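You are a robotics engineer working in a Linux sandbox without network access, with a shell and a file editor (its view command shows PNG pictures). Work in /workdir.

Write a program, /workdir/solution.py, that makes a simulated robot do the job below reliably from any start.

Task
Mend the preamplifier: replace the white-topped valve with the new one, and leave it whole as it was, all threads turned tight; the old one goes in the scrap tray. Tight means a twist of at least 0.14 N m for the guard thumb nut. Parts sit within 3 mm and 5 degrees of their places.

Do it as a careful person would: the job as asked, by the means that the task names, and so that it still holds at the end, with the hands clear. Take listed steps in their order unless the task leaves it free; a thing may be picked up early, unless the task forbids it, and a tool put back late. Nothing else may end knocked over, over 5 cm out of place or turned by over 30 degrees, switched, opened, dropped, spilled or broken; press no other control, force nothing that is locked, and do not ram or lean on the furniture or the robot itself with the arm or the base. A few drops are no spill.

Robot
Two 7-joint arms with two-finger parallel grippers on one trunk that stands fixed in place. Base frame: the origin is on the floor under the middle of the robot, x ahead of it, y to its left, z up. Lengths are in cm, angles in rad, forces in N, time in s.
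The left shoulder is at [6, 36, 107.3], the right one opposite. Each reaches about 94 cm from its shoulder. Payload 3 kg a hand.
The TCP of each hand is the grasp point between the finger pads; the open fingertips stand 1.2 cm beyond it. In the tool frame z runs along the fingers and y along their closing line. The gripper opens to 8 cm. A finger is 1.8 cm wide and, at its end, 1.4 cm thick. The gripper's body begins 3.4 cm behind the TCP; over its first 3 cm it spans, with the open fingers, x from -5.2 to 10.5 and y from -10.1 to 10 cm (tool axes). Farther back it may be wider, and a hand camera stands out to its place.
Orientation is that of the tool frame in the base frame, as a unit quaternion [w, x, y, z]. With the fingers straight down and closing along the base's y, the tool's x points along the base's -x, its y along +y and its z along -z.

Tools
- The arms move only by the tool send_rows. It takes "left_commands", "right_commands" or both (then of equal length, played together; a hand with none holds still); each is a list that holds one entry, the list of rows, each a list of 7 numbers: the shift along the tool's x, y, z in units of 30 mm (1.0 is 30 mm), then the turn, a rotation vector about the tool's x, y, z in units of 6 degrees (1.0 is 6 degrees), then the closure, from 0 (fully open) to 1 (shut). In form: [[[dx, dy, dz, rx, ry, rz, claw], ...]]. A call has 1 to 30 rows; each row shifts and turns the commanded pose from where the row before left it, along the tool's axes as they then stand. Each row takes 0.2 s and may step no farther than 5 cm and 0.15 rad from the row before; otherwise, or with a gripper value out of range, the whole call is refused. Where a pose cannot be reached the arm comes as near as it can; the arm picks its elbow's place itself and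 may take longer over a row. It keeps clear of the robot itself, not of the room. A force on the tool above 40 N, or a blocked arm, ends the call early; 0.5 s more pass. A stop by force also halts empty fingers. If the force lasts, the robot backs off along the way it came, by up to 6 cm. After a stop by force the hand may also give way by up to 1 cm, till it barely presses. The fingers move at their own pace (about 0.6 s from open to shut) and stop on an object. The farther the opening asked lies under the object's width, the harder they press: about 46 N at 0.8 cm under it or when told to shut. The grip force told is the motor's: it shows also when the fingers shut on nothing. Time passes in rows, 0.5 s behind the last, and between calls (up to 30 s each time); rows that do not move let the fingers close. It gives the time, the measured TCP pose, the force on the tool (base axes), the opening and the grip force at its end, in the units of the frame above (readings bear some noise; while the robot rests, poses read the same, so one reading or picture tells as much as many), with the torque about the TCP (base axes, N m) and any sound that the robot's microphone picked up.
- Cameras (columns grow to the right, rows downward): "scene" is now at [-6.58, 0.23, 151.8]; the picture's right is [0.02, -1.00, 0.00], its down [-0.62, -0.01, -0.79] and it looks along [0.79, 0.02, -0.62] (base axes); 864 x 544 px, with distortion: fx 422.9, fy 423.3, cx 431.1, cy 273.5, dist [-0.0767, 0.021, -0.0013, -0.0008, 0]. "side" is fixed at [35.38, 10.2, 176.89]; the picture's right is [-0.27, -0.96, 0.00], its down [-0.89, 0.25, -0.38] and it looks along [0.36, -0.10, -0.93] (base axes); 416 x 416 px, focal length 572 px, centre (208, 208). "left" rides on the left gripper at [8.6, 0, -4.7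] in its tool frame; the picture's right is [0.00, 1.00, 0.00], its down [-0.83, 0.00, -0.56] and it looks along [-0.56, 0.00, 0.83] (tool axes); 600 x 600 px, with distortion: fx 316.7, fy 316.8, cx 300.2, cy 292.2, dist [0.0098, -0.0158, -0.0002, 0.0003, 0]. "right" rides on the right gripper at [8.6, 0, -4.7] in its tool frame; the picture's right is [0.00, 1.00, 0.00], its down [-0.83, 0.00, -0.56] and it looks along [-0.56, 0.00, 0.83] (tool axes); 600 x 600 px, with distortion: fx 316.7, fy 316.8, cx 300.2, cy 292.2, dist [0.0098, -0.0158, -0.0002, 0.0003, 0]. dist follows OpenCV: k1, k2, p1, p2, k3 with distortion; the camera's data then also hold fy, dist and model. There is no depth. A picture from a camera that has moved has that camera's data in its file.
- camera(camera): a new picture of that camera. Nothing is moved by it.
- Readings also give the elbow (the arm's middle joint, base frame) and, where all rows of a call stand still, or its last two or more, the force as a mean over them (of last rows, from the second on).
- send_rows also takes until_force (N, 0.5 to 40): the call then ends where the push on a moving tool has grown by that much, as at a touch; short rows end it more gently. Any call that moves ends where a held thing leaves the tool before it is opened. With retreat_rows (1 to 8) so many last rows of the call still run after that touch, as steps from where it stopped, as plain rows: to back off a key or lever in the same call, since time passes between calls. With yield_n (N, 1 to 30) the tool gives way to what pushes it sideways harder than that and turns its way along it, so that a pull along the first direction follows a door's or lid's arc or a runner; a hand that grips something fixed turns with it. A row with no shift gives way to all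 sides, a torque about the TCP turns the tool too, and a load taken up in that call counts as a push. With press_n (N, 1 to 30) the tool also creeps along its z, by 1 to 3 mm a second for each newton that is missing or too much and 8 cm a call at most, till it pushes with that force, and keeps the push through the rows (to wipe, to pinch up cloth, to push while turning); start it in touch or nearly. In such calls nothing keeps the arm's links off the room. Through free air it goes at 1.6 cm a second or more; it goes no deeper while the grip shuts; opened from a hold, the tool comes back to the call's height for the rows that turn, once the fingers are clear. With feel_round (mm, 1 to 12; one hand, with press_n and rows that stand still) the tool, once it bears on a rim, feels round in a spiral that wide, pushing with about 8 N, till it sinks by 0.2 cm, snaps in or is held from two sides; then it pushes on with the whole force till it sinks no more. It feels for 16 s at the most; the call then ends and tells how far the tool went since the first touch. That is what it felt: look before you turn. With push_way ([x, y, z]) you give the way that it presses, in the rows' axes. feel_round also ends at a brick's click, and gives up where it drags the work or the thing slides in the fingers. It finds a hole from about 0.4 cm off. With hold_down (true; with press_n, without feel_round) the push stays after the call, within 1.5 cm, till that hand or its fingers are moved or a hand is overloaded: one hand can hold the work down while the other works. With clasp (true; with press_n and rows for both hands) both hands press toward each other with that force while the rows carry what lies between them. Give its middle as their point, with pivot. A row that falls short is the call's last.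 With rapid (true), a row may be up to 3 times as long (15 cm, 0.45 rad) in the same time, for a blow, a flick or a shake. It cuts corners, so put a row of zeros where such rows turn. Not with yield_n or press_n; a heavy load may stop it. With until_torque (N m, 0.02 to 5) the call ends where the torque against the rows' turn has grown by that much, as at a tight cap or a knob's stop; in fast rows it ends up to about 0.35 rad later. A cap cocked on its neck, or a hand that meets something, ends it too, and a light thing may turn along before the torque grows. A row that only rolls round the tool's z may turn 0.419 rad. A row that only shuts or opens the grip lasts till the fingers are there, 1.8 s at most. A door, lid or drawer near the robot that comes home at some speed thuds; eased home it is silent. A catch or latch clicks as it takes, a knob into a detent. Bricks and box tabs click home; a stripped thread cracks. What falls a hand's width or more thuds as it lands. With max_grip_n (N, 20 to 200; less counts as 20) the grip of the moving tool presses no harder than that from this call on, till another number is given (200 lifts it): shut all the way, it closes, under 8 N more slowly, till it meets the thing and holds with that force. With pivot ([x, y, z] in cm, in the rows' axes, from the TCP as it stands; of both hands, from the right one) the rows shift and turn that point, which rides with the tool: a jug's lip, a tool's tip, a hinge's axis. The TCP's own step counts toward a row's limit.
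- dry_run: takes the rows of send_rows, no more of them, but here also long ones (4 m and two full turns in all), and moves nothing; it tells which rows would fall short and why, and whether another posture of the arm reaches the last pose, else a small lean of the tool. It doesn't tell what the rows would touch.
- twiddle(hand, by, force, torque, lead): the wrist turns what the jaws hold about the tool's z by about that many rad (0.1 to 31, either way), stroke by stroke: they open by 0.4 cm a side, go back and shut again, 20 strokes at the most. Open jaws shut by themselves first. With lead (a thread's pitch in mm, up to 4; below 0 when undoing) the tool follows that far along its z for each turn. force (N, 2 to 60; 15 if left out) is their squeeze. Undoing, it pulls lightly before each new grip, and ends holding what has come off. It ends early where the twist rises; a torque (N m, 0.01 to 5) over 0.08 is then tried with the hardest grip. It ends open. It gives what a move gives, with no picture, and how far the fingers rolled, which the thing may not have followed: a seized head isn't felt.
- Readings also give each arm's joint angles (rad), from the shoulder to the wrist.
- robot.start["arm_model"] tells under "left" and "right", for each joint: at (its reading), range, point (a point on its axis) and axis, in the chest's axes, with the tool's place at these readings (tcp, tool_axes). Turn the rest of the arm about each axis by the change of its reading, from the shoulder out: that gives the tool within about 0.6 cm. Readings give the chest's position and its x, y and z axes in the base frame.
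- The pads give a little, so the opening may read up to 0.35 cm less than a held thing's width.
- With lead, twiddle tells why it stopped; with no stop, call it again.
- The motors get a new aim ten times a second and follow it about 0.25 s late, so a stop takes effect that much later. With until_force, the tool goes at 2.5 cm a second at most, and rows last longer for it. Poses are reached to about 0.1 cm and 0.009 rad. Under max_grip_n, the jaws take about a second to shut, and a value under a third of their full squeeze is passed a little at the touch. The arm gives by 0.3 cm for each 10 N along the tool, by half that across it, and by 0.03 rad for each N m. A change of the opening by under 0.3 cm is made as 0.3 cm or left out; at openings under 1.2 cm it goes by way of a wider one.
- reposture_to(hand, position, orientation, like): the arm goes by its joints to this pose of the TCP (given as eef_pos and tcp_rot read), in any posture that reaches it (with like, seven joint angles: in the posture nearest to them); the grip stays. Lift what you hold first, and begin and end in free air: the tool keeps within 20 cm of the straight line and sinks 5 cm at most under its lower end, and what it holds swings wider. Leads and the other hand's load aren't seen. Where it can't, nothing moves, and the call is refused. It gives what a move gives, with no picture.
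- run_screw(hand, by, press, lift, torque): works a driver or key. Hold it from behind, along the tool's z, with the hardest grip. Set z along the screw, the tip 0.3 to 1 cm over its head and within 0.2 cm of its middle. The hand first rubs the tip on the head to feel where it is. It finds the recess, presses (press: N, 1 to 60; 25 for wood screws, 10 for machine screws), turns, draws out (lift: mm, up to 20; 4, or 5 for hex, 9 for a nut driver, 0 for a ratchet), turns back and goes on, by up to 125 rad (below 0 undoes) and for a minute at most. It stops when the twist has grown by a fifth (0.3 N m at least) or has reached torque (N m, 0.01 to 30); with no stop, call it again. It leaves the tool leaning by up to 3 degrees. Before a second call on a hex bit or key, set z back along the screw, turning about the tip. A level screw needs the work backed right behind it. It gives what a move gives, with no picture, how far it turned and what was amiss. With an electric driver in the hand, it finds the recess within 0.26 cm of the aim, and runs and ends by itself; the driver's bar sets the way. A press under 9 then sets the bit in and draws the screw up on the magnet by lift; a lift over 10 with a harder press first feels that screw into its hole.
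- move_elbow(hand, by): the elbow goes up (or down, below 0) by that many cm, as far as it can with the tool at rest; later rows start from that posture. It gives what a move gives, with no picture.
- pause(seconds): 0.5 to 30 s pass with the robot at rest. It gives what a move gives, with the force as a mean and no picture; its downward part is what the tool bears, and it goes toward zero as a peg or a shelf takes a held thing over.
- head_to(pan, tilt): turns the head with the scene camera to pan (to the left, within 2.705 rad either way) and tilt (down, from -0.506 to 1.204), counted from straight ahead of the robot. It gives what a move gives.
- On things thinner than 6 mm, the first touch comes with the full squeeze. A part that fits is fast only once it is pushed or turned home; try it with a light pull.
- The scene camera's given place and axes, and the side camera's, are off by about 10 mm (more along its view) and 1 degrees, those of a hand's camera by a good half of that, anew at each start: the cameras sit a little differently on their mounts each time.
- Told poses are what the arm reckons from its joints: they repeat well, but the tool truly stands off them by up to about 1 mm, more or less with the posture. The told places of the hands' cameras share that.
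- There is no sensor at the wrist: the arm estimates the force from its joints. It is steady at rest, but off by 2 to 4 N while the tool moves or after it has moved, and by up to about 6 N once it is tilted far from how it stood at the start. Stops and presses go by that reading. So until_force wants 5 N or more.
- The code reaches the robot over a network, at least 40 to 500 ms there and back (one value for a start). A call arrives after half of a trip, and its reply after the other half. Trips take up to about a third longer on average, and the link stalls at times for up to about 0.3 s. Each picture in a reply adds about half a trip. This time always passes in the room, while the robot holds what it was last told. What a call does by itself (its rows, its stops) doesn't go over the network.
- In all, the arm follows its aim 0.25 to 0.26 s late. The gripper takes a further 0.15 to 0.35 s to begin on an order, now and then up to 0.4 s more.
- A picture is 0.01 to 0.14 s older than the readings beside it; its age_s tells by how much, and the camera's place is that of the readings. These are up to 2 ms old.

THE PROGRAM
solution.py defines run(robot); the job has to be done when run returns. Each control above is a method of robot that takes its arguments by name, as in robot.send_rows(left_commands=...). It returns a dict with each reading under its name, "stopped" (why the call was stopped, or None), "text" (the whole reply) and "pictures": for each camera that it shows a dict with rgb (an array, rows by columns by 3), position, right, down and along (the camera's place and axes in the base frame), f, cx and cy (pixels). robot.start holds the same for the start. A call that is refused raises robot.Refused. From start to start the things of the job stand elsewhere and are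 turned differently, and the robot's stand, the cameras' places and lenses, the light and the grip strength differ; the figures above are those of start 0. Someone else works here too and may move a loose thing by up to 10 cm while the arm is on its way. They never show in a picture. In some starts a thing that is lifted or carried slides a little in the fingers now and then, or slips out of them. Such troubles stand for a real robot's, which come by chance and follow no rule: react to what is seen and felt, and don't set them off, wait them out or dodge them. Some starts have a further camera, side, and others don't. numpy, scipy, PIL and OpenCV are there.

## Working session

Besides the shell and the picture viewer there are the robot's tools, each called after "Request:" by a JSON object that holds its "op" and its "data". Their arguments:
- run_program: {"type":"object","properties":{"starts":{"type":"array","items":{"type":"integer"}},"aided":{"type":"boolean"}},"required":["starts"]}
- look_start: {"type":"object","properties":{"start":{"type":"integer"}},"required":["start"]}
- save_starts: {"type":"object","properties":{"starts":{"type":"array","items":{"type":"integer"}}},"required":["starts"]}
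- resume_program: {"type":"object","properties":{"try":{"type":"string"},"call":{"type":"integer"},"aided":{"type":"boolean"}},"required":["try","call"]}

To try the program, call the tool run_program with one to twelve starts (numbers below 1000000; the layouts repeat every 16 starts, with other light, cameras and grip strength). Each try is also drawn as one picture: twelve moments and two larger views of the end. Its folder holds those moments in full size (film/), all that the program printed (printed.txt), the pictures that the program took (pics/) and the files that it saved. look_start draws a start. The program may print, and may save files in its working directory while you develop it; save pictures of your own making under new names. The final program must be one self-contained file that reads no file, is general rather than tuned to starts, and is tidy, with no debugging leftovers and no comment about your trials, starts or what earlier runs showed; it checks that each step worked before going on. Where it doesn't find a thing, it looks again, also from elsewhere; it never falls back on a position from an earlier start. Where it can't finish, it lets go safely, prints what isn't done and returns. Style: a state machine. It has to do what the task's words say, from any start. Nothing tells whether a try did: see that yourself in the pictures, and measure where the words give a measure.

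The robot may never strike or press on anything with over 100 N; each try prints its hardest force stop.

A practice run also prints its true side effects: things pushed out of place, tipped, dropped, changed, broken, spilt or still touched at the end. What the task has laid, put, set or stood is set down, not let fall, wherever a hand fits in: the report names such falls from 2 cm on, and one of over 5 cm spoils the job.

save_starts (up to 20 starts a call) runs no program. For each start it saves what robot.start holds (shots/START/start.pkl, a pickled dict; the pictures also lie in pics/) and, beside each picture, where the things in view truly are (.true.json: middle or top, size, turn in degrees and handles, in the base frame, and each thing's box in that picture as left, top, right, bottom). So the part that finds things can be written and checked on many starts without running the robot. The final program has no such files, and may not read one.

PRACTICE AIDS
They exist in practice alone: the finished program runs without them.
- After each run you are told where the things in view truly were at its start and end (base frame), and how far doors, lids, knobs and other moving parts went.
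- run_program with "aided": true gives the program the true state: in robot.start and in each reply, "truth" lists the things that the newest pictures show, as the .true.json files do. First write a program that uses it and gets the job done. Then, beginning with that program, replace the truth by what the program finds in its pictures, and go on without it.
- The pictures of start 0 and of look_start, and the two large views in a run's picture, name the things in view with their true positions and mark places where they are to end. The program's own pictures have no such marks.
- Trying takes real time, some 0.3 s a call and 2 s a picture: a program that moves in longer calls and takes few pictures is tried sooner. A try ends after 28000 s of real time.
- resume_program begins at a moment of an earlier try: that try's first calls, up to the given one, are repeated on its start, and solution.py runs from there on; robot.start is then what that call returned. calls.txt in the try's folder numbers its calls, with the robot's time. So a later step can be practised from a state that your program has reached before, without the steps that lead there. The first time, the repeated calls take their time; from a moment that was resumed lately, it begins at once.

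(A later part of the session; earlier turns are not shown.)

```bash
cd /workdir; cat src/20_vision.py
```

```text
# ---------------------------------------------------------------- seeing


class Camera:
    """What is learnt about a hand's camera: how it truly sits on its mount, and the bench's colour in it."""

    def __init__(self):
        self.fix, self.wood = np.eye(4), None


class View:
    """A hand camera's picture, free of distortion, with the hand as it stood."""

    def __init__(self, picture, camera, hand, gap):
        self.K = np.array([[picture["f"], 0, picture["cx"]], [0, picture.get("fy", picture["f"]), picture["cy"]], [0, 0, 1]])
        self.size = picture["rgb"].shape[1::-1]
        maps = cv2.initUndistortRectifyMap(self.K, np.array(picture.get("dist", np.zeros(5)), float), None,
                                           self.K, self.size, cv2.CV_32FC1)
        self.rgb = cv2.remap(np.ascontiguousarray(picture["rgb"], np.float32), *maps, cv2.INTER_CUBIC,
                             borderMode=cv2.BORDER_REPLICATE).clip(0, 255)
        self.soft = cv2.GaussianBlur(self.rgb, (0, 0), 0.7)
        self.told = frame(*(picture[k] for k in ("position", "right", "down", "along")))
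        self.camera, self.hand, self.gap, self.tints = camera, hand, gap, None

    @property
    def eye(self):
        return self.told @ self.camera.fix

    def pixels(self, P):
        Q = carry(inv(self.eye), P)
        return Q[..., :2] / np.maximum(Q[..., 2:], 0.1) * self.K.diagonal()[:2] + self.K[:2, 2]

    def read(self, image, P):
        """An image's values where the points appear."""
        uv = np.clip(self.pixels(P).round().astype(int), 0, np.array(self.size) - 1)
        return image[uv[..., 1], uv[..., 0]]

    def sort_colours(self, bench, bodies=()):
        """Rates each pixel for each tint, against the wood at these points of the bench."""
        bench = bench[self.shows(bench, bodies)]
        if len(bench) > 40:
            self.camera.wood = np.median(self.read(self.soft, bench), 0)
        wood = np.median(self.soft, (0, 1)) if self.camera.wood is None else self.camera.wood
        q = np.log((cv2.GaussianBlur(self.rgb, (0, 0), 1.3) + 2) / (wood + 2)).astype(np.float32)
        light, warm, cool = q.mean(-1), q[..., 0] - q[..., 1], q[..., 2] - q[..., 1]
        above = lambda value, limit, span: np.clip(0.5 + (value - limit) / span, 0, 1)
        grey, red = above(cool - warm, 0.15, 0.14), above(warm, 0.35, 0.3)
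        self.tints = {"grey": grey, "red": red, "pale": grey * above(light, -0.4, 0.3),
                      "dark": grey * above(-light, 0.3, 0.3), "black": grey * above(-light, 0.6, 0.4),
                      "shade": above(-light, 0.7, 0.5), "wood": (1 - grey) * (1 - red) * above(light, -0.9, 0.3),
                      "brass": (1 - red) * (1 - grey) * np.maximum(above(-cool, 0.12, 0.12), 0.7 * above(-light, 0.3, 0.2))}

    def shows(self, P, bodies=(), border=3):
        """Which points are in the picture and hidden neither by the hand nor by the bodies."""
        uv = self.pixels(P)
        inside = (uv > border).all(-1) & (uv < np.array(self.size) - border).all(-1) & (carry(inv(self.eye), P)[..., 2] > 1)
        return inside & ~hidden([(PALM + finger_shapes(self.gap, 0.15), self.hand), *bodies], self.eye[:3, 3], P)

    def open_area(self, margin):
        """The pixels that the hand leaves free."""
        mask = np.ones(self.size[::-1], np.uint8)
        for s in PALM + finger_shapes(self.gap):
            P = carry(self.hand, s.skin(1.0))
            P = P[carry(inv(self.eye), P)[:, 2] > 1.0]
            cv2.fillConvexPoly(mask, cv2.convexHull(self.pixels(P).round().astype(np.int32)), 0)
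        return cv2.erode(mask, np.ones((2 * margin + 1,) * 2, np.uint8), borderValue=1)


def stereo(a, b):
    """The points that two views from side by side (a left of b) agree on."""
    base = b.eye[:3, 3] - a.eye[:3, 3]
    down = unit(np.cross(a.eye[:3, 2], base))
    level = frame(a.eye[:3, 3], unit(base), down, np.cross(unit(base), down))
    warps = [a.K @ level[:3, :3].T @ v.eye[:3, :3] @ np.linalg.inv(v.K) for v in (a, b)]
    pad = lambda image: cv2.copyMakeBorder(image, 0, 0, 96, 0, cv2.BORDER_CONSTANT)
    left, right = (pad(cv2.warpPerspective(v.soft, H, a.size).astype(np.uint8))
                   for v, H in zip((a, b), warps))
    free = [cv2.warpPerspective(v.open_area(22), H, a.size, flags=cv2.INTER_NEAREST) for v, H in zip((a, b), warps)]
    matcher = cv2.StereoSGBM_create(0, 96, 7, P1=600, P2=4000, disp12MaxDiff=1, preFilterCap=31, uniquenessRatio=15,
                                    speckleWindowSize=150, speckleRange=1, mode=cv2.STEREO_SGBM_MODE_HH)
    disparity = matcher.compute(left, right)[:, 96:] / 16.0
    v, u = np.nonzero((disparity > 12) & (free[0] > 0))
    d = disparity[v, u]
    good = (u - d > 6) & (free[1][v, np.maximum(u - d, 0).astype(int)] > 0)
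    depth = a.K[0, 0] * np.linalg.norm(base) / d
    Q = np.stack([(u - a.K[0, 2]) / a.K[0, 0], (v - a.K[1, 2]) / a.K[1, 1], np.ones_like(d)], 1) * depth[:, None]
    return carry(level, Q[good])


def outline(view, bodies, others):
    """The visible points of the bodies' outline: their places, pixels and normals, and the pixels that each
    moves along its normal for a cm's move along x, y and z."""
    eye, points, tangents = view.eye, [np.zeros((0, 3))], [np.zeros((0, 3))]
    for shapes, T in bodies:
        local = carry(inv(T), eye[:3, 3])
        step = np.clip(np.linalg.norm(local - (0, 0, 4)) / 70, 0.12, 0.6)
        for shape in shapes:
            for P, D in shape.outline(local, step):
                points.append(carry(T, P))
                tangents.append(D @ T[:3, :3].T)
    P, D = np.vstack(points), np.vstack(tangents)
    seen = view.shows(P, [*bodies, *others], 5)
    P, D = P[seen], D[seen]
    uv, Q = view.pixels(P), carry(inv(eye), P)
    normals = unit(view.pixels(P + 0.01 * D) - uv)[:, ::-1] * (1, -1)
    g = normals * view.K.diagonal()[:2] / Q[:, 2:]
    return P, uv, normals, np.column_stack([g, -(g * Q[:, :2]).sum(1) / Q[:, 2]]) @ eye[:3, :3].T


def slopes(view, uv, normals, width):
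    """How steeply the colour changes along each normal, in half-pixel steps from -width to width."""
    along, profile = np.arange(-width - 0.5, width + 0.51, 0.5), 0
    for off in (-1.5, 0, 1.5):
        at = (uv[:, None] + along[:, None] * normals[:, None] + off * normals[:, None, ::-1] * (-1, 1)).astype(np.float32)
        profile = profile + cv2.remap(view.soft, at[..., 0], at[..., 1], cv2.INTER_LINEAR, borderMode=cv2.BORDER_REPLICATE) / 3
    return np.linalg.norm(profile[:, 2:] - profile[:, :-2], axis=2)


def nearest_edges(slope):
    """For each row of slopes, how far from the middle the likeliest edge lies (px), and how strong it is."""
    along = (np.arange(slope.shape[1]) - slope.shape[1] // 2) / 2
    peak = (slope[:, 1:-1] >= slope[:, 2:]) & (slope[:, 1:-1] > slope[:, :-2])
    merit = np.where(peak, np.sqrt(slope[:, 1:-1]) * np.exp(-0.5 * (along[1:-1] / (0.6 * along[-1])) ** 2), 0)
    k, row = merit.argmax(1) + 1, np.arange(len(slope))
    a, b, c = slope[row, k - 1], slope[row, k], slope[row, k + 1]
    found = merit.max(1) > 0
    return (along[k] + 0.25 * (a - c) / np.minimum(a - 2 * b + c, -1e-6)) * found, b * found


def vote(J, slope):
    """The move, in units of its spread, that puts most of the outline on edges; J gives the pixels for a unit."""
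    dice, every = np.random.default_rng(0), 1 + len(J) // 500
    J, gain = J[::every], np.tanh(slope[::every] / 18).astype(np.float32)
    moves, rows = np.vstack([np.zeros(12), dice.normal(0, 0.85, (2500, 12))]), np.arange(len(J))
    free = np.abs(J).max(0) > 0
    for blur, scatter in ((3.0, 0.25), (2.0, 0.12), (1.0, 0.05), (1.0, 0.0)):
        soft = cv2.GaussianBlur(gain, (0, 1), blur)
        k = np.clip((2 * moves @ J.T + gain.shape[1] / 2).astype(int), 0, gain.shape[1] - 1)
        score = soft[rows, k].mean(1) - 0.006 * (moves[:, free] ** 2).sum(1)
        moves = moves[np.argsort(-score)[:30]]
        moves = np.vstack([moves, np.repeat(moves, 30, 0) + dice.normal(0, scatter, (900, 12))])
    return moves[0]


def fit(views, bodies, about, spread, others=(), camera=None):
    """Moves the bodies as one till their outline lies on the pictures' edges.

    They move in the frame `about`; `spread` gives the likely size of that move along and round each of its axes
    (cm, degrees; 0 forbids it). With `camera`, its place on the hand is corrected as well.
    Gives the move and the share of the outline that has an edge under it.
    """
    spread = np.r_[spread[:3], np.radians(spread[3:]), np.r_[0.5, 0.5, 0.7, [0.01] * 3] * (camera is not None)]
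    total, start, support = np.zeros(12), np.eye(4) if camera is None else camera.fix, 0.0
    for width in (40, 4, 2.5, 2, 2) if camera is None else (40, 12, 9, 6, 4, 3, 3, 2, 2, 2, 2):
        here = about @ twist(total[:6])
        levers, slope = [], []
        for view in views:
            P, uv, normals, g = outline(view, [(s, here @ inv(about) @ T) for s, T in bodies], others)
            if len(P):
                lever = [np.hstack([g @ F[:3, :3], np.cross(P - F[:3, 3], g) @ F[:3, :3]]) for F in (here, view.eye)]
                levers.append(np.hstack([lever[0], -lever[1]]) * spread)
                slope.append(slopes(view, uv, normals, width))
        if sum(map(len, levers)) < 12:
            return np.eye(4), 0.0
        J, slope = np.vstack(levers), np.vstack(slope)
        if width > 20:
            step = vote(J, slope)
        else:
            off, strength = nearest_edges(slope)
            before, left, trust = total / np.maximum(spread, 1e-9), off * 0.4, np.clip((strength - 4) / 10, 0, 1)
            for _ in range(8):
                weight = trust / (1 + (left / max(0.45, width / 5)) ** 2) ** 2
                step = np.linalg.solve(J.T @ (J * weight[:, None]) + 2 * np.eye(12), J.T @ (weight * off) - 2 * before)
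                left = off - J @ step
            support = float(np.mean(trust * (np.abs(left) < 1.2)))
        total += step * spread
        if camera is not None:
            camera.fix = start @ twist(total[6:])
    return about @ twist(total[:6]) @ inv(about), support


def likeness(views, kind, T, moves, seen):
    """How well the colours suit a part at T, shifted by each of the moves; `seen` tells which view shows which."""
    score = np.ones(len(moves))
    groups = [(tint, carry(T, P), 0.0) for tint, P in kind.tints.items()] + [("wood", kind.border(T), 0.35)]
    for tint, P, floor in groups:
        shares = [view.read(view.tints[tint], moves[:, None] + P).mean(1) for view in views]
        score *= floor + (1 - floor) * (shares * seen).sum(0) / np.maximum(seen.sum(0), 1)
    return score


def resemblance(views, kind, T, others):
    """The likeness at one pose, or None where no view shows it."""
    P = carry(T, np.vstack(list(kind.tints.values())))
    seen = np.array([[view.shows(P, others).mean() > 0.7] for view in views])
    return float(likeness(views, kind, T, np.zeros((1, 3)), seen)[0]) if seen.any() else None


def search(views, kind, places, others, riders=(), tries=7):
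    """Looks for a part that rests at one of the places: by colour, then by outline. Gives its pose and a rating.

    `riders` are bodies that it carries, in its own frame.
    """
    guesses = []
    for rest in kind.rests:
        middle = places + carry(rest, kind.middle)
        seen = np.array([view.shows(middle, others) for view in views]) & (distance(others, middle) > 0.8)
        if not seen.any():
            continue
        tint = next(iter(kind.tints))
        near = [view.read(cv2.blur(view.tints[tint], (25, 25)), middle) for view in views]
        keep = (near * seen).sum(0) > 0.06 * seen.sum(0)
        for yaw in kind.yaws if keep.any() else ():
            score = likeness(views, kind, turn(EZ, yaw) @ rest, places[keep], seen[:, keep])
            guesses += [(score[k], places[keep][k], yaw, rest) for k in np.argsort(-score)[:60] if score[k] > 0.12]
    best, tried = (None, 0.0), []
    for _, place, yaw, rest in sorted(guesses, key=lambda guess: -guess[0]):
        if len(tried) == tries:
            break
        if any(np.linalg.norm(place - p) < 1.6 and abs(wrap(yaw - y)) < 25 and r is rest for p, y, r in tried):
            continue
        tried.append((place, yaw, rest))
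        F = pose(place) @ turn(EZ, yaw)
        bodies = [(shapes, F @ rest @ T) for shapes, T in [(kind.shapes, np.eye(4)), *riders]]
        move, support = fit(views, bodies, F, (0.8, 0.8, 0, 0, 0, 0 if kind.round else 10), others)
        rating = support * (resemblance(views, kind, move @ F @ rest, others) or 0.0) ** 0.5
        if rating > best[1]:
            best = move @ F @ rest, rating
    return best


def stripe(view, T, others):
    """Where the white stripe is on a standing valve's base: degrees round its axis, and how squarely it was seen."""
    angles = np.radians(np.arange(0, 360, 1.5))
    out = np.stack([np.cos(angles), np.sin(angles), 0 * angles], 1)
    P = carry(T, 1.58 * out + np.linspace(1.8, 3.0, 7)[:, None, None] * EZ)
    facing = out @ T[:3, :3].T @ unit((view.eye[:3, 3] - T[:3, 3]) * (1, 1, 0))
    uv = view.pixels(P).astype(np.float32)
    light = np.median(np.log(cv2.remap(view.soft.mean(2), uv[..., 0], uv[..., 1], cv2.INTER_LINEAR) + 5), 0)
    ridge = (light - np.maximum(np.roll(light, 10), np.roll(light, -10))) * ((facing > 0.45) & view.shows(P, others).all(0))
    k = ridge.argmax()
    if ridge[k] < 0.25:
        return None, 0.0
    near = np.arange(-7, 8)
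    weight = np.maximum(np.take(light, k + near, mode="wrap") - light[k] + 0.6 * ridge[k], 0)
    return 1.5 * (k + near @ weight / weight.sum()), facing[k]
```

```bash
cd /workdir; cat src/30_arm.py src/40_room.py
```

```text
# ---------------------------------------------------------------- the arms

DOWN = pose(R=np.diag([-1.0, 1.0, -1.0]))
MOUNT = frame((8.6, 0, -4.7), (0, 1, 0), (-0.83, 0, -0.56), (-0.56, 0, 0.83))
TOUCH = 6.0


class Trouble(Exception):
    """A step did not work out."""


def swing(A, B):
    """The turn from A to B, split into a tilt of the tool's axis and a spin about it."""
    a, b = A[:3, 2], B[..., :3, 2]
    tilt = unit(np.cross(a, b)) * np.arccos(np.clip(b @ a, -1, 1))[..., None]
    tipped = rotation(tilt) @ A[:3, :3]
    return tilt, np.arctan2(*[(B[..., :3, 0] * tipped[..., k]).sum(-1) for k in (1, 0)])


def path(A, B, via=(), laps=0, cm=3.5, degrees=7.0):
    """Poses in small steps from A (left out) to B. A via point is a place and the share of the turn made there."""
    tilt, spin = swing(A, B)
    spin += 2 * np.pi * laps
    angle, legs = np.degrees(np.hypot(np.linalg.norm(tilt), spin)), []
    for (p, s), (q, t) in itertools.pairwise([(A[:3, 3], 0), *via, (B[:3, 3], 1)]):
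        n = int(max(1, np.ceil(np.linalg.norm(q - p) / cm), np.ceil((t - s) * angle / degrees)))
        u = np.r_[np.arange(1, n + 1) / n, 1][:, None]
        share = s + (t - s) * u
        legs.append(pose(p + (q - p) * u, rotation(share * tilt) @ A[:3, :3] @ rotation(share * spin * EZ)))
    return legs


class Chain:
    """The kinematics of one arm, from the robot's own model of it; it works on many postures at once."""

    def __init__(self, model, chest):
        self.rest = np.array(model["at"])
        self.low, self.high = np.array(model["range"]).T
        self.points, self.axes = carry(chest, model["point"]), unit(np.array(model["axis"]) @ chest[:3, :3].T)
        self.tool = chest @ frame(model["tcp"], *model["tool_axes"])
        bent = np.tile(self.rest, (100, 1))
        bent[:, 3] = np.linspace(self.low[3], self.high[3], 100)
        self.low[3] = bent[np.linalg.norm(self.forward(bent)[1][:, 5] - self.points[0], axis=1).argmax(), 3] + 0.1

    def spin_range(self, q):
        """How far the last joint lets the tool spin about its axis from a posture, either way."""
        return np.sort((np.array([self.low[6], self.high[6]]) - q[6]) * np.sign(self.axes[6] @ self.tool[:3, 2]))

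    def forward(self, q):
        """The tool's pose, and a point and the direction of each joint's axis."""
        turns, R, t = rotation(self.axes * (q - self.rest)[..., None]), np.eye(3), 0.0
        points, axes = np.empty((*q.shape, 3)), np.empty((*q.shape, 3))
        for k in range(7):
            points[:, k], axes[:, k] = R @ self.points[k] + t, R @ self.axes[k]
            R = R @ turns[:, k]
            t = points[:, k] - R @ self.points[k]
        return pose(t, R) @ self.tool, points, axes

    @staticmethod
    def jacobian(T, points, axes):
        return np.concatenate([np.cross(axes, T[:, None, :3, 3] - points) / 30, axes], 2)

    def step(self, q, goals):
        """The postures near q at the goals, their room (rad) to the joints' ends, and points from elbow to wrist."""
        for _ in range(4):
            T, points, axes = self.forward(q)
            miss = np.hstack([(goals[:, :3, 3] - T[:, :3, 3]) / 30, np.cross(T[:, :3, :3], goals[:, :3, :3], axis=1).sum(2) / 2])
            if np.abs(miss).max() < 2e-3:
                break
            J = self.jacobian(T, points, axes)
            change = (J @ np.linalg.solve(J.swapaxes(1, 2) @ J + 1e-4 * np.eye(6), miss[..., None]))[..., 0]
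            q = np.clip(q + change / np.maximum(1, np.abs(change).max(1, keepdims=True) / 0.6), self.low, self.high)
        room = np.where(np.abs(miss).max(1) < 0.01, np.minimum(q - self.low, self.high - q).min(1), -1.0)
        return q, room, np.linspace(points[:, 3], points[:, 5], 4, axis=1)

    def elbow_up(self, q):
        """The postures with the tool where it is and the elbow as high as it goes."""
        goals = self.forward(q)[0]
        for _ in range(8):
            T, points, axes = self.forward(q)
            idle = np.linalg.svd(self.jacobian(T, points, axes))[0][..., -1]
            rise = (idle[:, :3] * np.cross(axes[:, :3], points[:, 3:4] - points[:, :3])[..., 2]).sum(1, keepdims=True)
            q = self.step(q + idle * np.clip(rise / 8, -0.4, 0.4), goals)[0]
        return q


class Arm:
    """One arm with its hand and camera."""

    def __init__(self, robot, name, readings):
        self.robot, self.name, self.readings, self.camera = robot, name, readings, Camera()
        self.chain = Chain(readings["arm_model"][name], frame(readings["chest position"], *readings["chest axes"]))
        self.shoulder, self.side = self.chain.points[0], 1 if name == "left" else -1
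        self.elbow_room = abs(self.shoulder[1]) + 9
        self.home = pose(self.shoulder + (42, 0, 11)) @ DOWN
        self.home_joints = self.trace(path(self.chain.tool, self.home)[0], self.chain.rest)[0]
        self.claw = 0.0 if self.gap > 7.8 else 1.0

    def reading(self, what):
        return np.array(self.readings[f"{self.name}_{what}"], float)

    @property
    def pose(self):
        w, x, y, z = self.reading("tcp_rot")
        return pose(self.reading("eef_pos"), Rotation.from_quat([x, y, z, w]).as_matrix())

    @property
    def gap(self):
        return float(self.reading("finger_gap"))

    @property
    def body(self):
        return HAND + finger_shapes(self.gap), self.pose

    def trace(self, poses, q):
        """Foresees a way through the poses. Gives the last posture, the joints' room and the forearm at each pose,
        and the rows before which the elbow must be raised to keep it from swinging out too far."""
        q, rooms, forearms, halts = q[None], [], [], []
        for k, T in enumerate(poses):
            ahead = self.chain.step(q, T[None])
            if self.side * ahead[2][0, 0, 1] > self.elbow_room:
                ahead = self.chain.step(self.chain.elbow_up(q), T[None])
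                halts.append(k)
            q, room, forearm = ahead
            rooms.append(room[0] if self.side * forearm[0, 0, 1] < self.elbow_room else -1.0)
            forearms.append(forearm[0])
        return q[0], np.array(rooms), np.array(forearms), halts

    def reach(self, goals, lift):
        """For each goal the joints' room there and `lift` above it, coming from home, and the forearm there."""
        above = raised(goals, lift)
        tilt, spin = swing(self.home, goals)
        least = self.chain.spin_range(self.home_joints).mean() - np.pi
        spin = (spin - least) % (2 * np.pi) + least
        q = np.tile(self.home_joints, (len(goals), 1))
        for u in np.arange(1, 9) / 8:
            q, room, forearm = self.chain.step(q, pose(self.home[:3, 3] * (1 - u) + above[:, :3, 3] * u,
                                                 rotation(u * tilt) @ self.home[:3, :3] @ rotation(u * spin[:, None] * EZ)))
        out = self.side * forearm[:, 0, 1] > self.elbow_room - 2
        if out.any():
            q[out] = self.chain.elbow_up(q[out])
        q, below, forearm = self.chain.step(q, goals)
        below[self.side * forearm[:, 0, 1] > self.elbow_room - 1] = -1.0
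        return np.minimum(room, below), forearm

    def call(self, tool, **arguments):
        reply = getattr(self.robot, tool)(**arguments)
        self.readings.update(reply)
        return reply

    def picture(self):
        return View(self.call("camera", camera=self.name)["pictures"][self.name], self.camera, self.pose, self.gap)

    def play(self, poses, **options):
        """One row for each pose, from where the hand is. Tells why it stopped early, or None."""
        steps = [inv(A) @ B for A, B in itertools.pairwise([self.pose, *poses])]
        rows = [[*(S[:3, 3] / 3).tolist(), *(np.degrees(rotvec(S)) / 6).tolist(), self.claw] for S in steps]
        for first in range(0, len(rows), 30):
            stopped = self.call("send_rows", **{f"{self.name}_commands": [rows[first:first + 30]]}, **options)["stopped"]
            if stopped:
                return stopped
        return None

    def follow(self, poses):
        """Goes through the poses in free air."""
        while len(poses):
            halts = self.trace(poses[:30], self.reading("joint angles"))[3]
            if 0 in halts:
                self.call("move_elbow", hand=self.name, by=25)
                halts = self.trace(poses[:30], self.reading("joint angles"))[3]
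            count = min(halts, default=30)
            stopped = self.play(poses[:count]) if count else "its elbow has no room"
            if stopped:
                raise Trouble(f"the {self.name} arm was stopped: {stopped}")
            poses = poses[count:]

    def move(self, goal, cm=2.0):
        """A short straight move through free air."""
        stopped = self.play(path(self.pose, goal, cm=cm)[0])
        if stopped:
            raise Trouble(f"the {self.name} arm was stopped: {stopped}")

    def settle(self, goal, within=0.12):
        """A straight move, repeated for what is left of it sideways."""
        for _ in range(3):
            miss = goal[:3, 3] - self.pose[:3, 3]
            if np.linalg.norm(miss * (1, 1, 0.4)) < within and apart(self.pose, goal)[1] < 0.9:
                break
            self.move(goal)

    def feel(self, goal, cm=0.2):
        """A slow straight move that ends at a touch. Tells whether it was stopped."""
        return bool(self.play(path(self.pose, goal, cm=cm, degrees=2)[0], until_force=TOUCH))

    def creep(self, goal, cm=0.5):
        """A slow straight move that must not meet anything."""
        for _ in range(5):
            before = self.pose
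            if not self.feel(goal, cm) or apart(self.pose, goal)[0] < 0.15:
                return
            if apart(before, self.pose)[0] < 0.15:
                break
            cm = 0.2
        raise Trouble(f"the {self.name} hand met something on its way")

    def twiddle(self, **arguments):
        reply = self.call("twiddle", hand=self.name, **arguments)
        self.claw = 1.0 if self.reading("grip_force") > 5 else 1 - self.gap / 8.0
        return reply

    def jaws(self, gap):
        self.claw = float(np.clip(1 - gap / 8.0, 0, 1))
        self.play([self.pose])


# ---------------------------------------------------------------- the bench and the free air above it

ROOMY = 2.2


def thin_out(P, size):
    """One point for each occupied cell, and how many fell in it."""
    _, cell, counts = np.unique(np.floor(P / size).astype(int) @ (1, 2000, 4000000), return_inverse=True, return_counts=True)
    return np.column_stack([np.bincount(cell, P[:, k]) for k in range(3)]) / counts[:, None], counts


def without_specks(P, link=2.0, least=25):
    """The points that belong to a cluster of some size."""
    pairs = KDTree(P).query_pairs(link, output_type="ndarray")
    cluster = connected_components(coo_matrix((np.ones(len(pairs)), pairs.T), (len(P),) * 2), directed=False)[1]
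    return P[np.bincount(cluster)[cluster] >= least]


def extent(values):
    """Where values that lie densely begin and end; short dense runs don't count."""
    cell = (np.floor(values) - np.floor(values.min())).astype(int)
    counts = np.bincount(cell)
    dense = np.flatnonzero(binary_opening(counts > 0.45 * np.percentile(counts, 80), np.ones(7)))
    if not len(dense):
        raise Trouble("the bench is not in sight")
    return [np.median(values[cell == k]) for k in dense[[0, -1]]]


def gaps(groups, poses, P):
    """For each pose, the least distance from the points to each group of shapes there (6 at the most)."""
    least = np.full((len(groups), len(poses)), 6.0)
    bounds = [(Q.min(0) - 3, Q.max(0) + 3) for Q in (carry(T, skin(shapes, 9)) for shapes, T in groups)]
    P = P.astype(np.float32)
    for first in range(0, len(poses) if len(P) else 0, 40):
        T = poses[first:first + 40].astype(np.float32)
        near = P[((P > T[:, :3, 3].min(0) - 30) & (P < T[:, :3, 3].max(0) + 30)).all(1)]
        local = (near - T[:, None, :3, 3]) @ T[:, :3, :3]
        for row, body, (lo, hi) in zip(least, groups, bounds):
            which, point = np.nonzero(((local > lo) & (local < hi)).all(2))
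            np.minimum.at(row, first + which, distance([body], local[which, point]))
    return least


class Room:
    """What stands where: the bench, the job's parts, and everything else as a cloud of points."""

    def __init__(self, arms, parts):
        self.arms, self.parts = arms, parts
        self.height, self.corners, self.wood, self.clutter = 0.0, None, np.zeros((0, 3)), np.zeros((0, 3))

    def known(self):
        return [part for part in self.parts if part.known]

    def load(self, arm):
        return next((part for part in self.parts if part.parent is arm), None)

    def bodies(self, but=(), eye=None):
        """All that may hide something from an arm's camera."""
        return [thing.body for thing in self.known() + [arm for arm in self.arms if arm.camera is not eye] if thing not in but]

    def chart(self, pairs, views, height=None):
        """Learns the bench and what stands on it from stereo pairs; the views weed out points in thin air."""
        P, counts = thin_out(np.vstack([stereo(*pair) for pair in pairs]), 1.0)
        P = P[(counts > 2) & (P[:, 2] > 45) & (P[:, 2] < 130)]
        if len(P) < 500:
            raise Trouble("the bench is not in sight")
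        if height is None:
            levels = np.arange(45, 115, 0.25)
            height = levels[np.argmax([(np.abs(P[:, 2] - z) < 0.6).sum() for z in levels])]
        flat = thin_out(P[np.abs(P[:, 2] - height) < 1.0] * (1, 1, 0), 1.0)[0] + height * EZ
        front = extent(flat[:, 0])[0]
        right, left = extent(flat[flat[:, 0] < front + 14, 1])
        self.height, self.corners = height, np.array([(front, right), (np.percentile(flat[:, 0], 99), left)])
        self.wood = flat[self.inset(flat) > 0]
        for arm in self.arms:
            arm.elbow_room = max(abs(arm.shoulder[1]) + 9, (arm.side * self.corners[:, 1]).max() - 7)
        P = P[P[:, 2] > height + 1.6]
        P = P[distance([part.body for part in self.known()], P) > 2.0]
        for view in views:
            view.sort_colours(self.wood, [part.body for part in self.known()])
            bare = cv2.erode(view.tints["wood"], np.ones((7, 7), np.uint8))
            P = P[~(view.shows(P) & (view.read(bare, P) > 0.8))]
        self.clutter = without_specks(P) if len(P) else P

    def inset(self, P):
        """How far inside the bench's edges the points lie."""
        return np.minimum(P[..., :2] - self.corners[0], self.corners[1] - P[..., :2]).min(-1)

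    def places(self, step, margin=0.0):
        return lattice(*[np.arange(lo + margin, hi - margin, step) for lo, hi in self.corners.T], [self.height])

    def obstacles(self, arm, spare=()):
        skins = [carry(part.pose, part.kind.skin) for part in self.known() if part.parent is not arm and part not in spare]
        hands = [carry(other.pose, np.vstack([HAND_SKIN, skin(finger_shapes(other.gap), 1.0)]))
                 for other in self.arms if other is not arm and other not in spare]
        return np.vstack([self.clutter, *skins, *hands])

    def clearance(self, arm, poses, gap, load=None, spare=()):
        """How far the hand, its fingers and its load (shapes, pose in the hand) keep from everything, at each pose."""
        groups = [(HAND, np.eye(4)), (finger_shapes(gap), np.eye(4))] + ([load] if load else [])
        least = gaps(groups, poses, self.obstacles(arm, spare))
        for row, (shapes, T) in zip(least, groups):
            P = poses[:, :3, :3] @ carry(T, skin(shapes, 3)).T + poses[:, :3, 3:]
            row[:] = np.minimum(row, np.minimum(P[:, 2] - self.height, arm.elbow_room + 12 - arm.side * P[:, 1]).min(1))
        return least

    def forearm_room(self, arm, forearms):
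        P = self.obstacles(arm, self.arms)
        near = KDTree(P).query(forearms, distance_upper_bound=12)[0] if len(P) else np.inf
        return np.minimum(near, forearms[..., 2] - self.height).min(1) - 7.0

    def ease(self, arm, poses, gap, lift, spare=(), joint_room=0.45):
        """Rates poses that the hand comes down to from `lift` above: up to 3 where all is roomy, -inf where it can't."""
        poses, rating = np.array(poses), np.full(len(poses), -np.inf)
        near = np.flatnonzero(np.linalg.norm(poses[:, :3, 3] - 21 * poses[:, :3, 2] - arm.shoulder, axis=1) < 81)
        free = np.full((2, len(near)), 6.0)
        for up in np.linspace(0, lift, 3 if lift else 1):
            free = np.minimum(free, self.clearance(arm, raised(poses[near], up), gap, spare=spare))
            good = (free[0] > 0.4) & (free[1] > 0.05)
            near, free = near[good], free[:, good]
        if len(near):
            room, forearms = arm.reach(poses[near], lift)
            merit = 1.5 * np.minimum(free[0] / 2.5, 1) + 0.5 * np.minimum(free[1], 1) + np.minimum(room / joint_room, 1)
            rating[near] = np.where((room > 0.13) & (self.forearm_room(arm, forearms) > 0.5), merit, -np.inf)
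        return rating

    def escape(self, arm, T, load, spare):
        """The small shifts that lead from a tight pose to where there is room, beginning with the pose itself."""
        steps, poses = unit(lattice((0, -1, 1), (0, -1, 1), (0, 1))), [T]
        for _ in range(9):
            trials = pose(steps) @ poses[-1]
            free = np.minimum(self.clearance(arm, trials, arm.gap, load, spare), ROOMY + 0.3)
            best = (free.min(0) + 0.3 * free.sum(0) + 0.1 * steps[:, 2]).argmax()
            if free[:, 0].min() > ROOMY or best == 0:
                break
            poses.append(trials[best])
        return poses

    def route(self, arm, goal, spare=()):
        """The shortest of many detours to the goal on which the arm stays clear of things and of its joints' ends."""
        load, q = self.load(arm), arm.reading("joint angles")
        load = load and (load.kind.shapes, load.local)
        (*out, start), (*back_in, goal) = (self.escape(arm, T, load, spare) for T in (arm.pose, goal))
        ends = self.clearance(arm, np.array([start, goal]), arm.gap, load, spare)
        a, b, spin = start[:3, 3], goal[:3, 3], swing(start, goal)[1]
        least, most = arm.chain.spin_range(q)
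        laps = [n for n in (-1, 0, 1) if least - 1.2 < spin + 2 * np.pi * n < most + 1.2]
        detours = [[]]
        for up, back in itertools.product((0, 3, 7, 12, 18, 26), (0, 5, 12, 22)):
            high = [np.r_[p[:2] + back * unit(arm.shoulder[:2] - p[:2]), min(max(a[2], b[2]) + up, 126)] for p in (a, b)]
            detours += [[(high[0], 0), (high[1], 1)], [(high[0], 0), (high[0], 1), (high[1], 1)],
                        [(high[0], 0), (high[1], 0), (high[1], 1)], [((high[0] + high[1]) / 2, 0.5)]]
            if back:
                detours.append([(a + 4 * EZ, 0), (high[0], 0), (high[1], 1), (b + 4 * EZ, 1)])
        ways = sorted((path(start, goal, via, n) for via in detours for n in laps), key=lambda legs: sum(map(len, legs)))
        rooms = {}
        for wanted in (ROOMY, 1.0):
            for k, legs in enumerate(ways):
                poses = np.concatenate(legs)
                if k not in rooms:
                    rooms[k] = self.clearance(arm, poses, arm.gap, load, spare)
                needed = np.full(rooms[k].shape, wanted)
                for end, part in zip(ends.T, (slice(len(legs[0])), slice(-len(legs[-1]), None))):
                    needed[:, part] = np.minimum(needed[:, part], end[:, None] - 0.25)
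                if (rooms[k] >= needed).all():
                    poses = [*out[1:], start, *poses, *back_in[::-1]][0 if out else 1:]
                    _, room, forearms, _ = arm.trace(poses, q)
                    if room.min() > min(0.07, room[0] - 0.02) and room.min() >= 0 and self.forearm_room(arm, forearms).min() > 0:
                        return poses
                    rooms[k][:] = -np.inf
        return None
```

```bash
cd /workdir; cat src/50_skills.py
```

```text
# ---------------------------------------------------------------- looking, taking and putting


class Grip(NamedTuple):
    """A way to hold a part: the hand's pose in the part's frame, and the width between the fingers."""
    pose: np.ndarray
    width: float
    cost: float = 0.0
    slack: float = 1.8

    @property
    def opening(self):
        return self.width + self.slack


class Socket(NamedTuple):
    """How a part goes home: the depth that it sinks, and points of it that have so much play on the way."""
    depth: float
    play: float
    keys: tuple = ((0, 0, 0),)


class Moved(Trouble):
    """Something is not where it was."""


def from_above(height, width, yaws=range(0, 360, 15), cost=0.0):
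    return [Grip(shift(z=height) @ turn(EZ, yaw) @ DOWN, width, cost) for yaw in yaws]


def all_round(T, step=15):
    return [T @ turn(EZ, yaw) for yaw in range(0, 360, step)]


class Worker:
    """The two arms at the bench, with what they can do to any part."""

    def __init__(self, robot, parts):
        readings = dict(robot.start)
        self.arms = [Arm(robot, name, readings) for name in ("left", "right")]
        self.room = Room(self.arms, parts)
        self.grips, self.way_out = {}, None

    def other(self, arm):
        return self.arms[1 - self.arms.index(arm)]

    def nearest_arm(self, p):
        return min(self.arms, key=lambda arm: np.linalg.norm(arm.shoulder - p))

    def riders(self, part):
        return [rider for rider in self.room.parts if rider.parent is part]

    # ------------------------------------------------------------ moving about

    def travel(self, arm, goal, alone=True):
        """Takes the hand to a pose through free air; with `alone`, the other hand makes room first."""
        if alone and apart(self.other(arm).pose, self.other(arm).home)[0] > 3:
            self.go_home(self.other(arm))
        poses = self.room.route(arm, goal)
        if poses is None and apart(arm.pose, arm.home)[0] > 3 and goal is not arm.home:
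            self.go_home(arm)
            poses = self.room.route(arm, goal)
        if poses is None:
            raise Trouble(f"the {arm.name} arm has no free way")
        arm.follow(poses)
        far, angle = apart(arm.pose, goal)
        if far > 1.0 or angle > 3:
            raise Trouble(f"the {arm.name} arm fell short by {far:.1f} cm and {angle:.0f} degrees")

    def go_home(self, arm):
        self.travel(arm, arm.home, alone=False)
        if not self.room.load(arm) and np.abs(arm.reading("joint angles") - arm.home_joints).max() > 0.5:
            x, y, z, w = Rotation.from_matrix(arm.home[:3, :3]).as_quat()
            arm.call("reposture_to", hand=arm.name, position=arm.home[:3, 3].tolist(), orientation=[w, x, y, z],
                     like=arm.home_joints.tolist())

    def back_out(self):
        """Leaves a tight place by the way the hand came in."""
        if self.way_out:
            (arm, T), self.way_out = self.way_out, None
            arm.move(T, cm=1.0)

    # ------------------------------------------------------------ looking

    def look(self, arm):
        view = arm.picture()
        view.sort_colours(self.room.wood, self.room.bodies(eye=arm.camera))
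        return view

    def gaze(self, arm, target, yaw, far=24.0, tilt=0.0, roll=0.0):
        """Looks at a point with the hand at about that yaw and tilt. Gives the view, or None if no pose will do."""
        outward, poses, costs = turn(EZ, heading(target - arm.shoulder)), [], []
        for more, farther, aside in itertools.product((0, 12, 24, 36), (0, 4, 9), (0, -20, 20)):
            lean = outward @ turn(EY, -tilt - more) @ turn(EX, roll) @ inv(outward)
            poses.append(pose(target) @ lean @ turn(EZ, yaw + aside) @ DOWN @ pose(-carry(MOUNT, (0, 0, far + farther))))
            costs.append(more / 40 + farther / 15 + abs(aside) / 40)
        load = self.room.load(arm)
        rating = self.room.ease(arm, poses, arm.gap, 0, [self.other(arm)]) - costs
        clear = self.room.clearance(arm, np.array(poses), arm.gap, load and (load.kind.shapes, load.local), [self.other(arm)])
        rating[clear.min(0) < 1.5] = -np.inf
        if rating.max() == -np.inf:
            return None
        self.travel(arm, poses[rating.argmax()])
        return self.look(arm)

    def measure(self, views, part, spread=0.4, riders=()):
        """Fits a standing part to the views. Gives its pose and how much of its outline the views bear out."""
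        group = [part, *riders]
        move, support = fit(views, [member.body for member in group], pose(part.middle),
                            (spread, spread, 0, 0, 0, 0 if part.kind.round else 8 * spread),
                            self.room.bodies(group, views[0].camera))
        return move @ part.pose, support

    def confirm(self, views, part, wanted=False):
        """Whether a part is still where it was; None if the views can't tell."""
        riders = self.riders(part)
        alike = resemblance(views, part.kind, part.pose, self.room.bodies([part, *riders], views[0].camera))
        if alike is None and not wanted:
            return None
        T, support = self.measure(views, part, riders=riders)
        if support * (0.8 if alike is None else alike) ** 0.5 > 0.28:
            part.pose = T
            return True
        return None if not wanted and alike > 0.35 else False

    def seek(self, views, part, radius=None):
        """Searches the views for a part, within `radius` of where it was or all over the bench."""
        places, riders = self.room.places(0.5), self.riders(part)
        if radius:
            places = places[np.linalg.norm((places - part.middle)[:, :2], axis=1) < radius]
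        T, rating = search(views, part.kind, places, self.room.bodies([part, *riders], views[0].camera),
                           [(rider.kind.shapes, rider.local) for rider in riders])
        part.lost = rating < 0.35
        if not part.lost:
            part.pose = T @ part.kind.nearest_likeness(T, part.local)
        return not part.lost

    def review(self, arm, wanted=None):
        """Takes a picture and brings all that it shows close by up to date."""
        view, moved = self.look(arm), []
        self.check_hold(arm, view)
        for part in self.room.known():
            if part.parent is None and (part is wanted or np.linalg.norm(part.middle - view.eye[:3, 3]) < 35):
                before = part.middle
                if self.confirm([view], part, part is wanted) is False:
                    self.seek([view], part, 14)
                if part.lost or np.linalg.norm(part.middle - before) > 1.0:
                    moved.append(part.name)
        if moved:
            raise Moved(f"not where it was: the {', the '.join(moved)}")
        return view

    def take_stock(self, centre, views=()):
        """Looks the bench over till every loose part is accounted for."""
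        loose, views = [part for part in self.room.parts if part.parent is None], list(views)
        for yaw in (0, 50, -50):
            for dy in (22, -22) if yaw or not views else ():
                lost = [part.middle for part in loose if part.lost and part.local is not None]
                target = centre + (0, dy, 0) if not (yaw and lost) else lost[0] * (1, 1, 0) + (0, dy / 4, self.room.height)
                arm = self.nearest_arm(target + (0, dy / 2, 0))
                views.append(self.gaze(arm, target, yaw * arm.side, 32, 10))
            views = [view for view in views if view]
            for part in loose:
                if views and not part.lost and self.confirm(views, part) is False:
                    part.lost = True
            for part in loose:
                if views and part.lost and not (part.local is not None and self.seek(views, part, 18)):
                    self.seek(views, part)
            if not any(part.lost for part in loose):
                return
        raise Trouble(f"not to be found: the {', the '.join(part.name for part in loose if part.lost)}")

    def check_hold(self, arm, view=None):
        """Makes sure that the hand still has its load and, with a view, measures how that sits in the fingers."""
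        part = self.room.load(arm)
        if part is None:
            return
        if arm.gap < self.grips[part].width - 0.7:
            part.attach(None)
            part.lost = True
            raise Moved(f"the {part.name} slipped out of the fingers")
        if view is not None:
            move, support = fit([view], [part.body], arm.pose, (0.25, 0, 0.25, 0, 3, 0), self.room.bodies([part], arm.camera))
            self.hold_fit(arm, part, move, support)

    def hold_fit(self, arm, part, move, support):
        pass

    # ------------------------------------------------------------ taking

    def rate(self, arm, part, poses, grips, lift, joint_room=0.45):
        """How easily the arm gets at the part with each grip (rows), were it at each of the poses (columns)."""
        rating = np.full((len(grips), len(poses)), -np.inf)
        for opening in {grip.opening for grip in grips}:
            rows = [k for k, grip in enumerate(grips) if grip.opening == opening]
            hands = np.concatenate([np.array(poses) @ grips[k].pose for k in rows])
            rating[rows] = self.room.ease(arm, hands, opening, lift, [part, self.other(arm)], joint_room).reshape(len(rows), -1)
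        return rating

    def choose(self, part, grips, goals=(), arms=None, lifts=(4, 4), joint_room=0.45):
        """The best arm and grip to take a part with, such that it can be put at one of the goals; or None."""
        best = -np.inf, None
        for arm in arms or self.arms:
            taking = self.rate(arm, part, [part.pose], grips, lifts[0], joint_room)[:, 0]
            usable = [grip for grip, rating in zip(grips, taking) if rating > -np.inf]
            taking = taking[taking > -np.inf]
            putting = self.rate(arm, part, goals, usable, lifts[1]).max(1) if len(goals) else taking
            for grip, a, b in zip(usable, taking, putting):
                effort = grip.cost + 0.002 * sum(apart(arm.pose, part.pose @ grip.pose)) + 0.1 * self.arms.index(arm)
                best = max(best, (min(a, b) + 0.3 * max(a, b) - effort, (arm, grip)), key=lambda option: option[0])
        return best[1]

    def reach_for(self, arm, part, grip, lift=4):
        """Brings the open fingers round a part."""
        arm.jaws(grip.opening)
        self.travel(arm, raised(part.pose @ grip.pose, lift))
        view = self.review(arm, part.parent or part)
        if part.parent:
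            T, support = self.measure([view], part, 0.15)
            if support > 0.25:
                part.pose = T
        arm.settle(raised(part.pose @ grip.pose, lift))
        self.way_out = arm, arm.pose
        arm.creep(part.pose @ grip.pose)
        T, support = self.measure([self.look(arm)], part, 0.12)
        if support < 0.2:
            raise Trouble(f"the {part.name} is not between the fingers")
        part.pose = T
        arm.settle(part.pose @ grip.pose)

    def close_on(self, arm, part, grip):
        """Shuts the fingers, which square the part up between them."""
        arm.jaws(0)
        if abs(arm.gap - grip.width) > 0.45:
            gap = arm.gap
            arm.jaws(grip.opening)
            raise Trouble(f"the fingers shut to {gap:.1f} cm, which is not the {part.name}")
        off = inv(arm.pose) @ part.pose @ grip.pose
        part.attach(arm, arm.pose @ twist(np.r_[off[:3, 3] * (1, 0, 1), rotvec(off) * EY]) @ inv(grip.pose))
        self.grips[part] = grip

    def lift(self, arm, height):
        """Draws the load straight up, gently at first."""
        start, self.way_out = arm.pose, (arm, raised(arm.pose, height))
        arm.move(raised(start, min(height, 2.4)), cm=0.3)
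        self.way_out = None
        if height > 2.4:
            arm.move(raised(start, height), cm=1.0)
        self.check_hold(arm, self.look(arm))

    def take(self, part, grips, goals=(), arms=None, lifts=(4, 4)):
        """Gets a part into a hand, unless it is there. Gives the arm, or None if no grip will do."""
        if part.parent in self.arms:
            return part.parent
        choice = self.choose(part, grips, goals, arms, lifts)
        if choice is None:
            return None
        arm, grip = choice
        self.reach_for(arm, part, grip, min(lifts[0], 5))
        self.close_on(arm, part, grip)
        self.lift(arm, lifts[0])
        return arm

    # ------------------------------------------------------------ putting

    def best_goal(self, part, goals, lift, costs=0.0, joint_room=0.45):
        arm, hands = part.parent, np.array(goals) @ inv(part.local)
        turning = np.array([apart(arm.pose, hand)[1] for hand in hands])
        rating = self.room.ease(arm, hands, self.grips[part].opening, lift, [self.other(arm)], joint_room) - costs - 0.002 * turning
        return goals[rating.argmax()] if rating.max() > -np.inf else None

    def let_go(self, part, parent, T, lift):
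        arm = part.parent
        arm.jaws(self.grips[part].opening)
        part.attach(parent, T)
        self.way_out = arm, raised(arm.pose, lift)
        self.back_out()

    def park(self, part, keep_from=(), merit=None):
        """Sets a held part down on a free place of the bench.

        `keep_from` lists points with the room that they need, and `merit` rates poses for what is to come.
        """
        arm = part.parent
        rest = min(part.kind.rests, key=lambda rest: abs(rest[2, 2] - part.pose[2, 2]))
        facing = heading((part.pose @ inv(rest))[:3, 0])
        places = self.room.places(2.0, 2.5)
        places = places[np.linalg.norm(places - arm.shoulder, axis=1) < 88]
        goals = np.concatenate([pose(places) @ turn(EZ, facing + yaw) @ rest for yaw in range(-135, 181, 45)])
        free = gaps([(part.kind.shapes, np.eye(4))], goals, self.room.obstacles(arm, self.arms))[0]
        corners = goals[:, None, :3, :3] @ skin(part.kind.shapes, 20)[..., None]
        inset = self.room.inset(corners[..., 0] + goals[:, None, :3, 3]).min(1)
        costs = (0.015 * np.linalg.norm(goals[:, :3, 3] - part.middle, axis=1) - np.minimum(free, 4) / 2 - np.minimum(inset, 4.5) / 3
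                 + sum(np.maximum(0, room - np.linalg.norm((goals[:, :3, 3] - p)[:, :2], axis=1)) / 3 for p, room in keep_from))
        order = [k for k in np.argsort(costs) if free[k] > 1.0 and inset[k] > 0.8]
        for first in range(0, len(order), 300):
            some = order[first:first + 300]
            goal = self.best_goal(part, goals[some], 4, costs[some] - (merit(goals[some]) if merit else 0))
            if goal is not None:
                break
        else:
            raise Trouble(f"there is no room to set the {part.name} down")
        self.travel(arm, raised(goal @ inv(part.local), 4))
        view = self.review(arm)
        under = np.vstack([part.kind.border(goal), carry(goal, part.kind.skin) * (1, 1, 0) + self.room.height * EZ])
        under = under[view.shows(under, self.room.bodies(eye=arm.camera))]
        if len(under) > 10 and view.read(view.tints["wood"], under).mean() < 0.8:
            raise Trouble(f"the place for the {part.name} is not free")
        self.way_out = arm, arm.pose
        arm.creep(raised(goal @ inv(part.local), 0.7))
        self.set_down(part, goal)
        self.let_go(part, None, pose((part.pose[:3, 3] - goal[:3, 3]) * (1, 1, 0)) @ goal, 4)

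    def set_down(self, part, goal):
        arm = part.parent
        for _ in range(3):
            touched = arm.feel(raised(goal @ inv(part.local), -0.6), 0.15)
            self.check_hold(arm)
            if not touched or part.pose[2, 3] - goal[2, 3] < 0.3:
                return
        raise Trouble(f"the {part.name} does not come down to its place")

    def feel_in(self, part, base, local, socket):
        """Lowers a held part into its place on `base`; where it lands on the rim, it tries again close by."""
        arm = part.parent
        above = raised(base.pose @ local @ inv(part.local), socket.depth + 2.0)
        self.travel(arm, pose(above[:3, 2] * (-6, -6, 0)) @ above)
        view = self.review(arm, base)
        T, support = self.measure([view], base, 0.1)
        if support > 0.3:
            base.pose = T
        goal, keys = base.pose @ local, np.array(socket.keys, float)
        arm.settle(raised(goal @ inv(part.local), socket.depth + 2.0), 0.5)
        self.way_out = arm, arm.pose
        spread = np.array([0.12, 0.12, 0, 0, 0, 0.06 / max(np.abs(keys).max(), 1.0) * (len(keys) > 1)])
        guesses = goal @ twist(np.vstack([np.zeros(6), np.random.default_rng(0).normal(0, 1.4, (900, 6)) * spread]))
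        spots = (guesses[:, None, :2, :3] @ keys[..., None])[..., 0] + guesses[:, None, :2, 3]
        belief = np.exp(-0.5 * ((spots - spots[0]) ** 2).sum(2).mean(1) / 0.17 ** 2)
        fits = np.linalg.norm(spots[:, None] - spots, axis=3).max(2) < socket.play
        guess, height = goal, socket.depth + 0.4
        for _ in range(25):
            arm.settle(raised(guess @ inv(part.local), height), 0.06)
            arm.feel(raised(arm.pose, -height - 0.5))
            self.check_hold(arm)
            height = part.pose[2, 3] - goal[2, 3]
            self.probe(part, goal, height)
            if height < 0.3:
                return goal
            belief[np.linalg.norm(spots - carry(part.pose, keys)[:, :2], axis=2).max(1) < socket.play] *= 0.15
            arm.move(raised(arm.pose, 0.35))
            guess, height = guesses[(fits @ belief).argmax()], height + 0.35
        raise Trouble(f"the {part.name} does not go into its place")

    def probe(self, part, goal, height):
        pass
```

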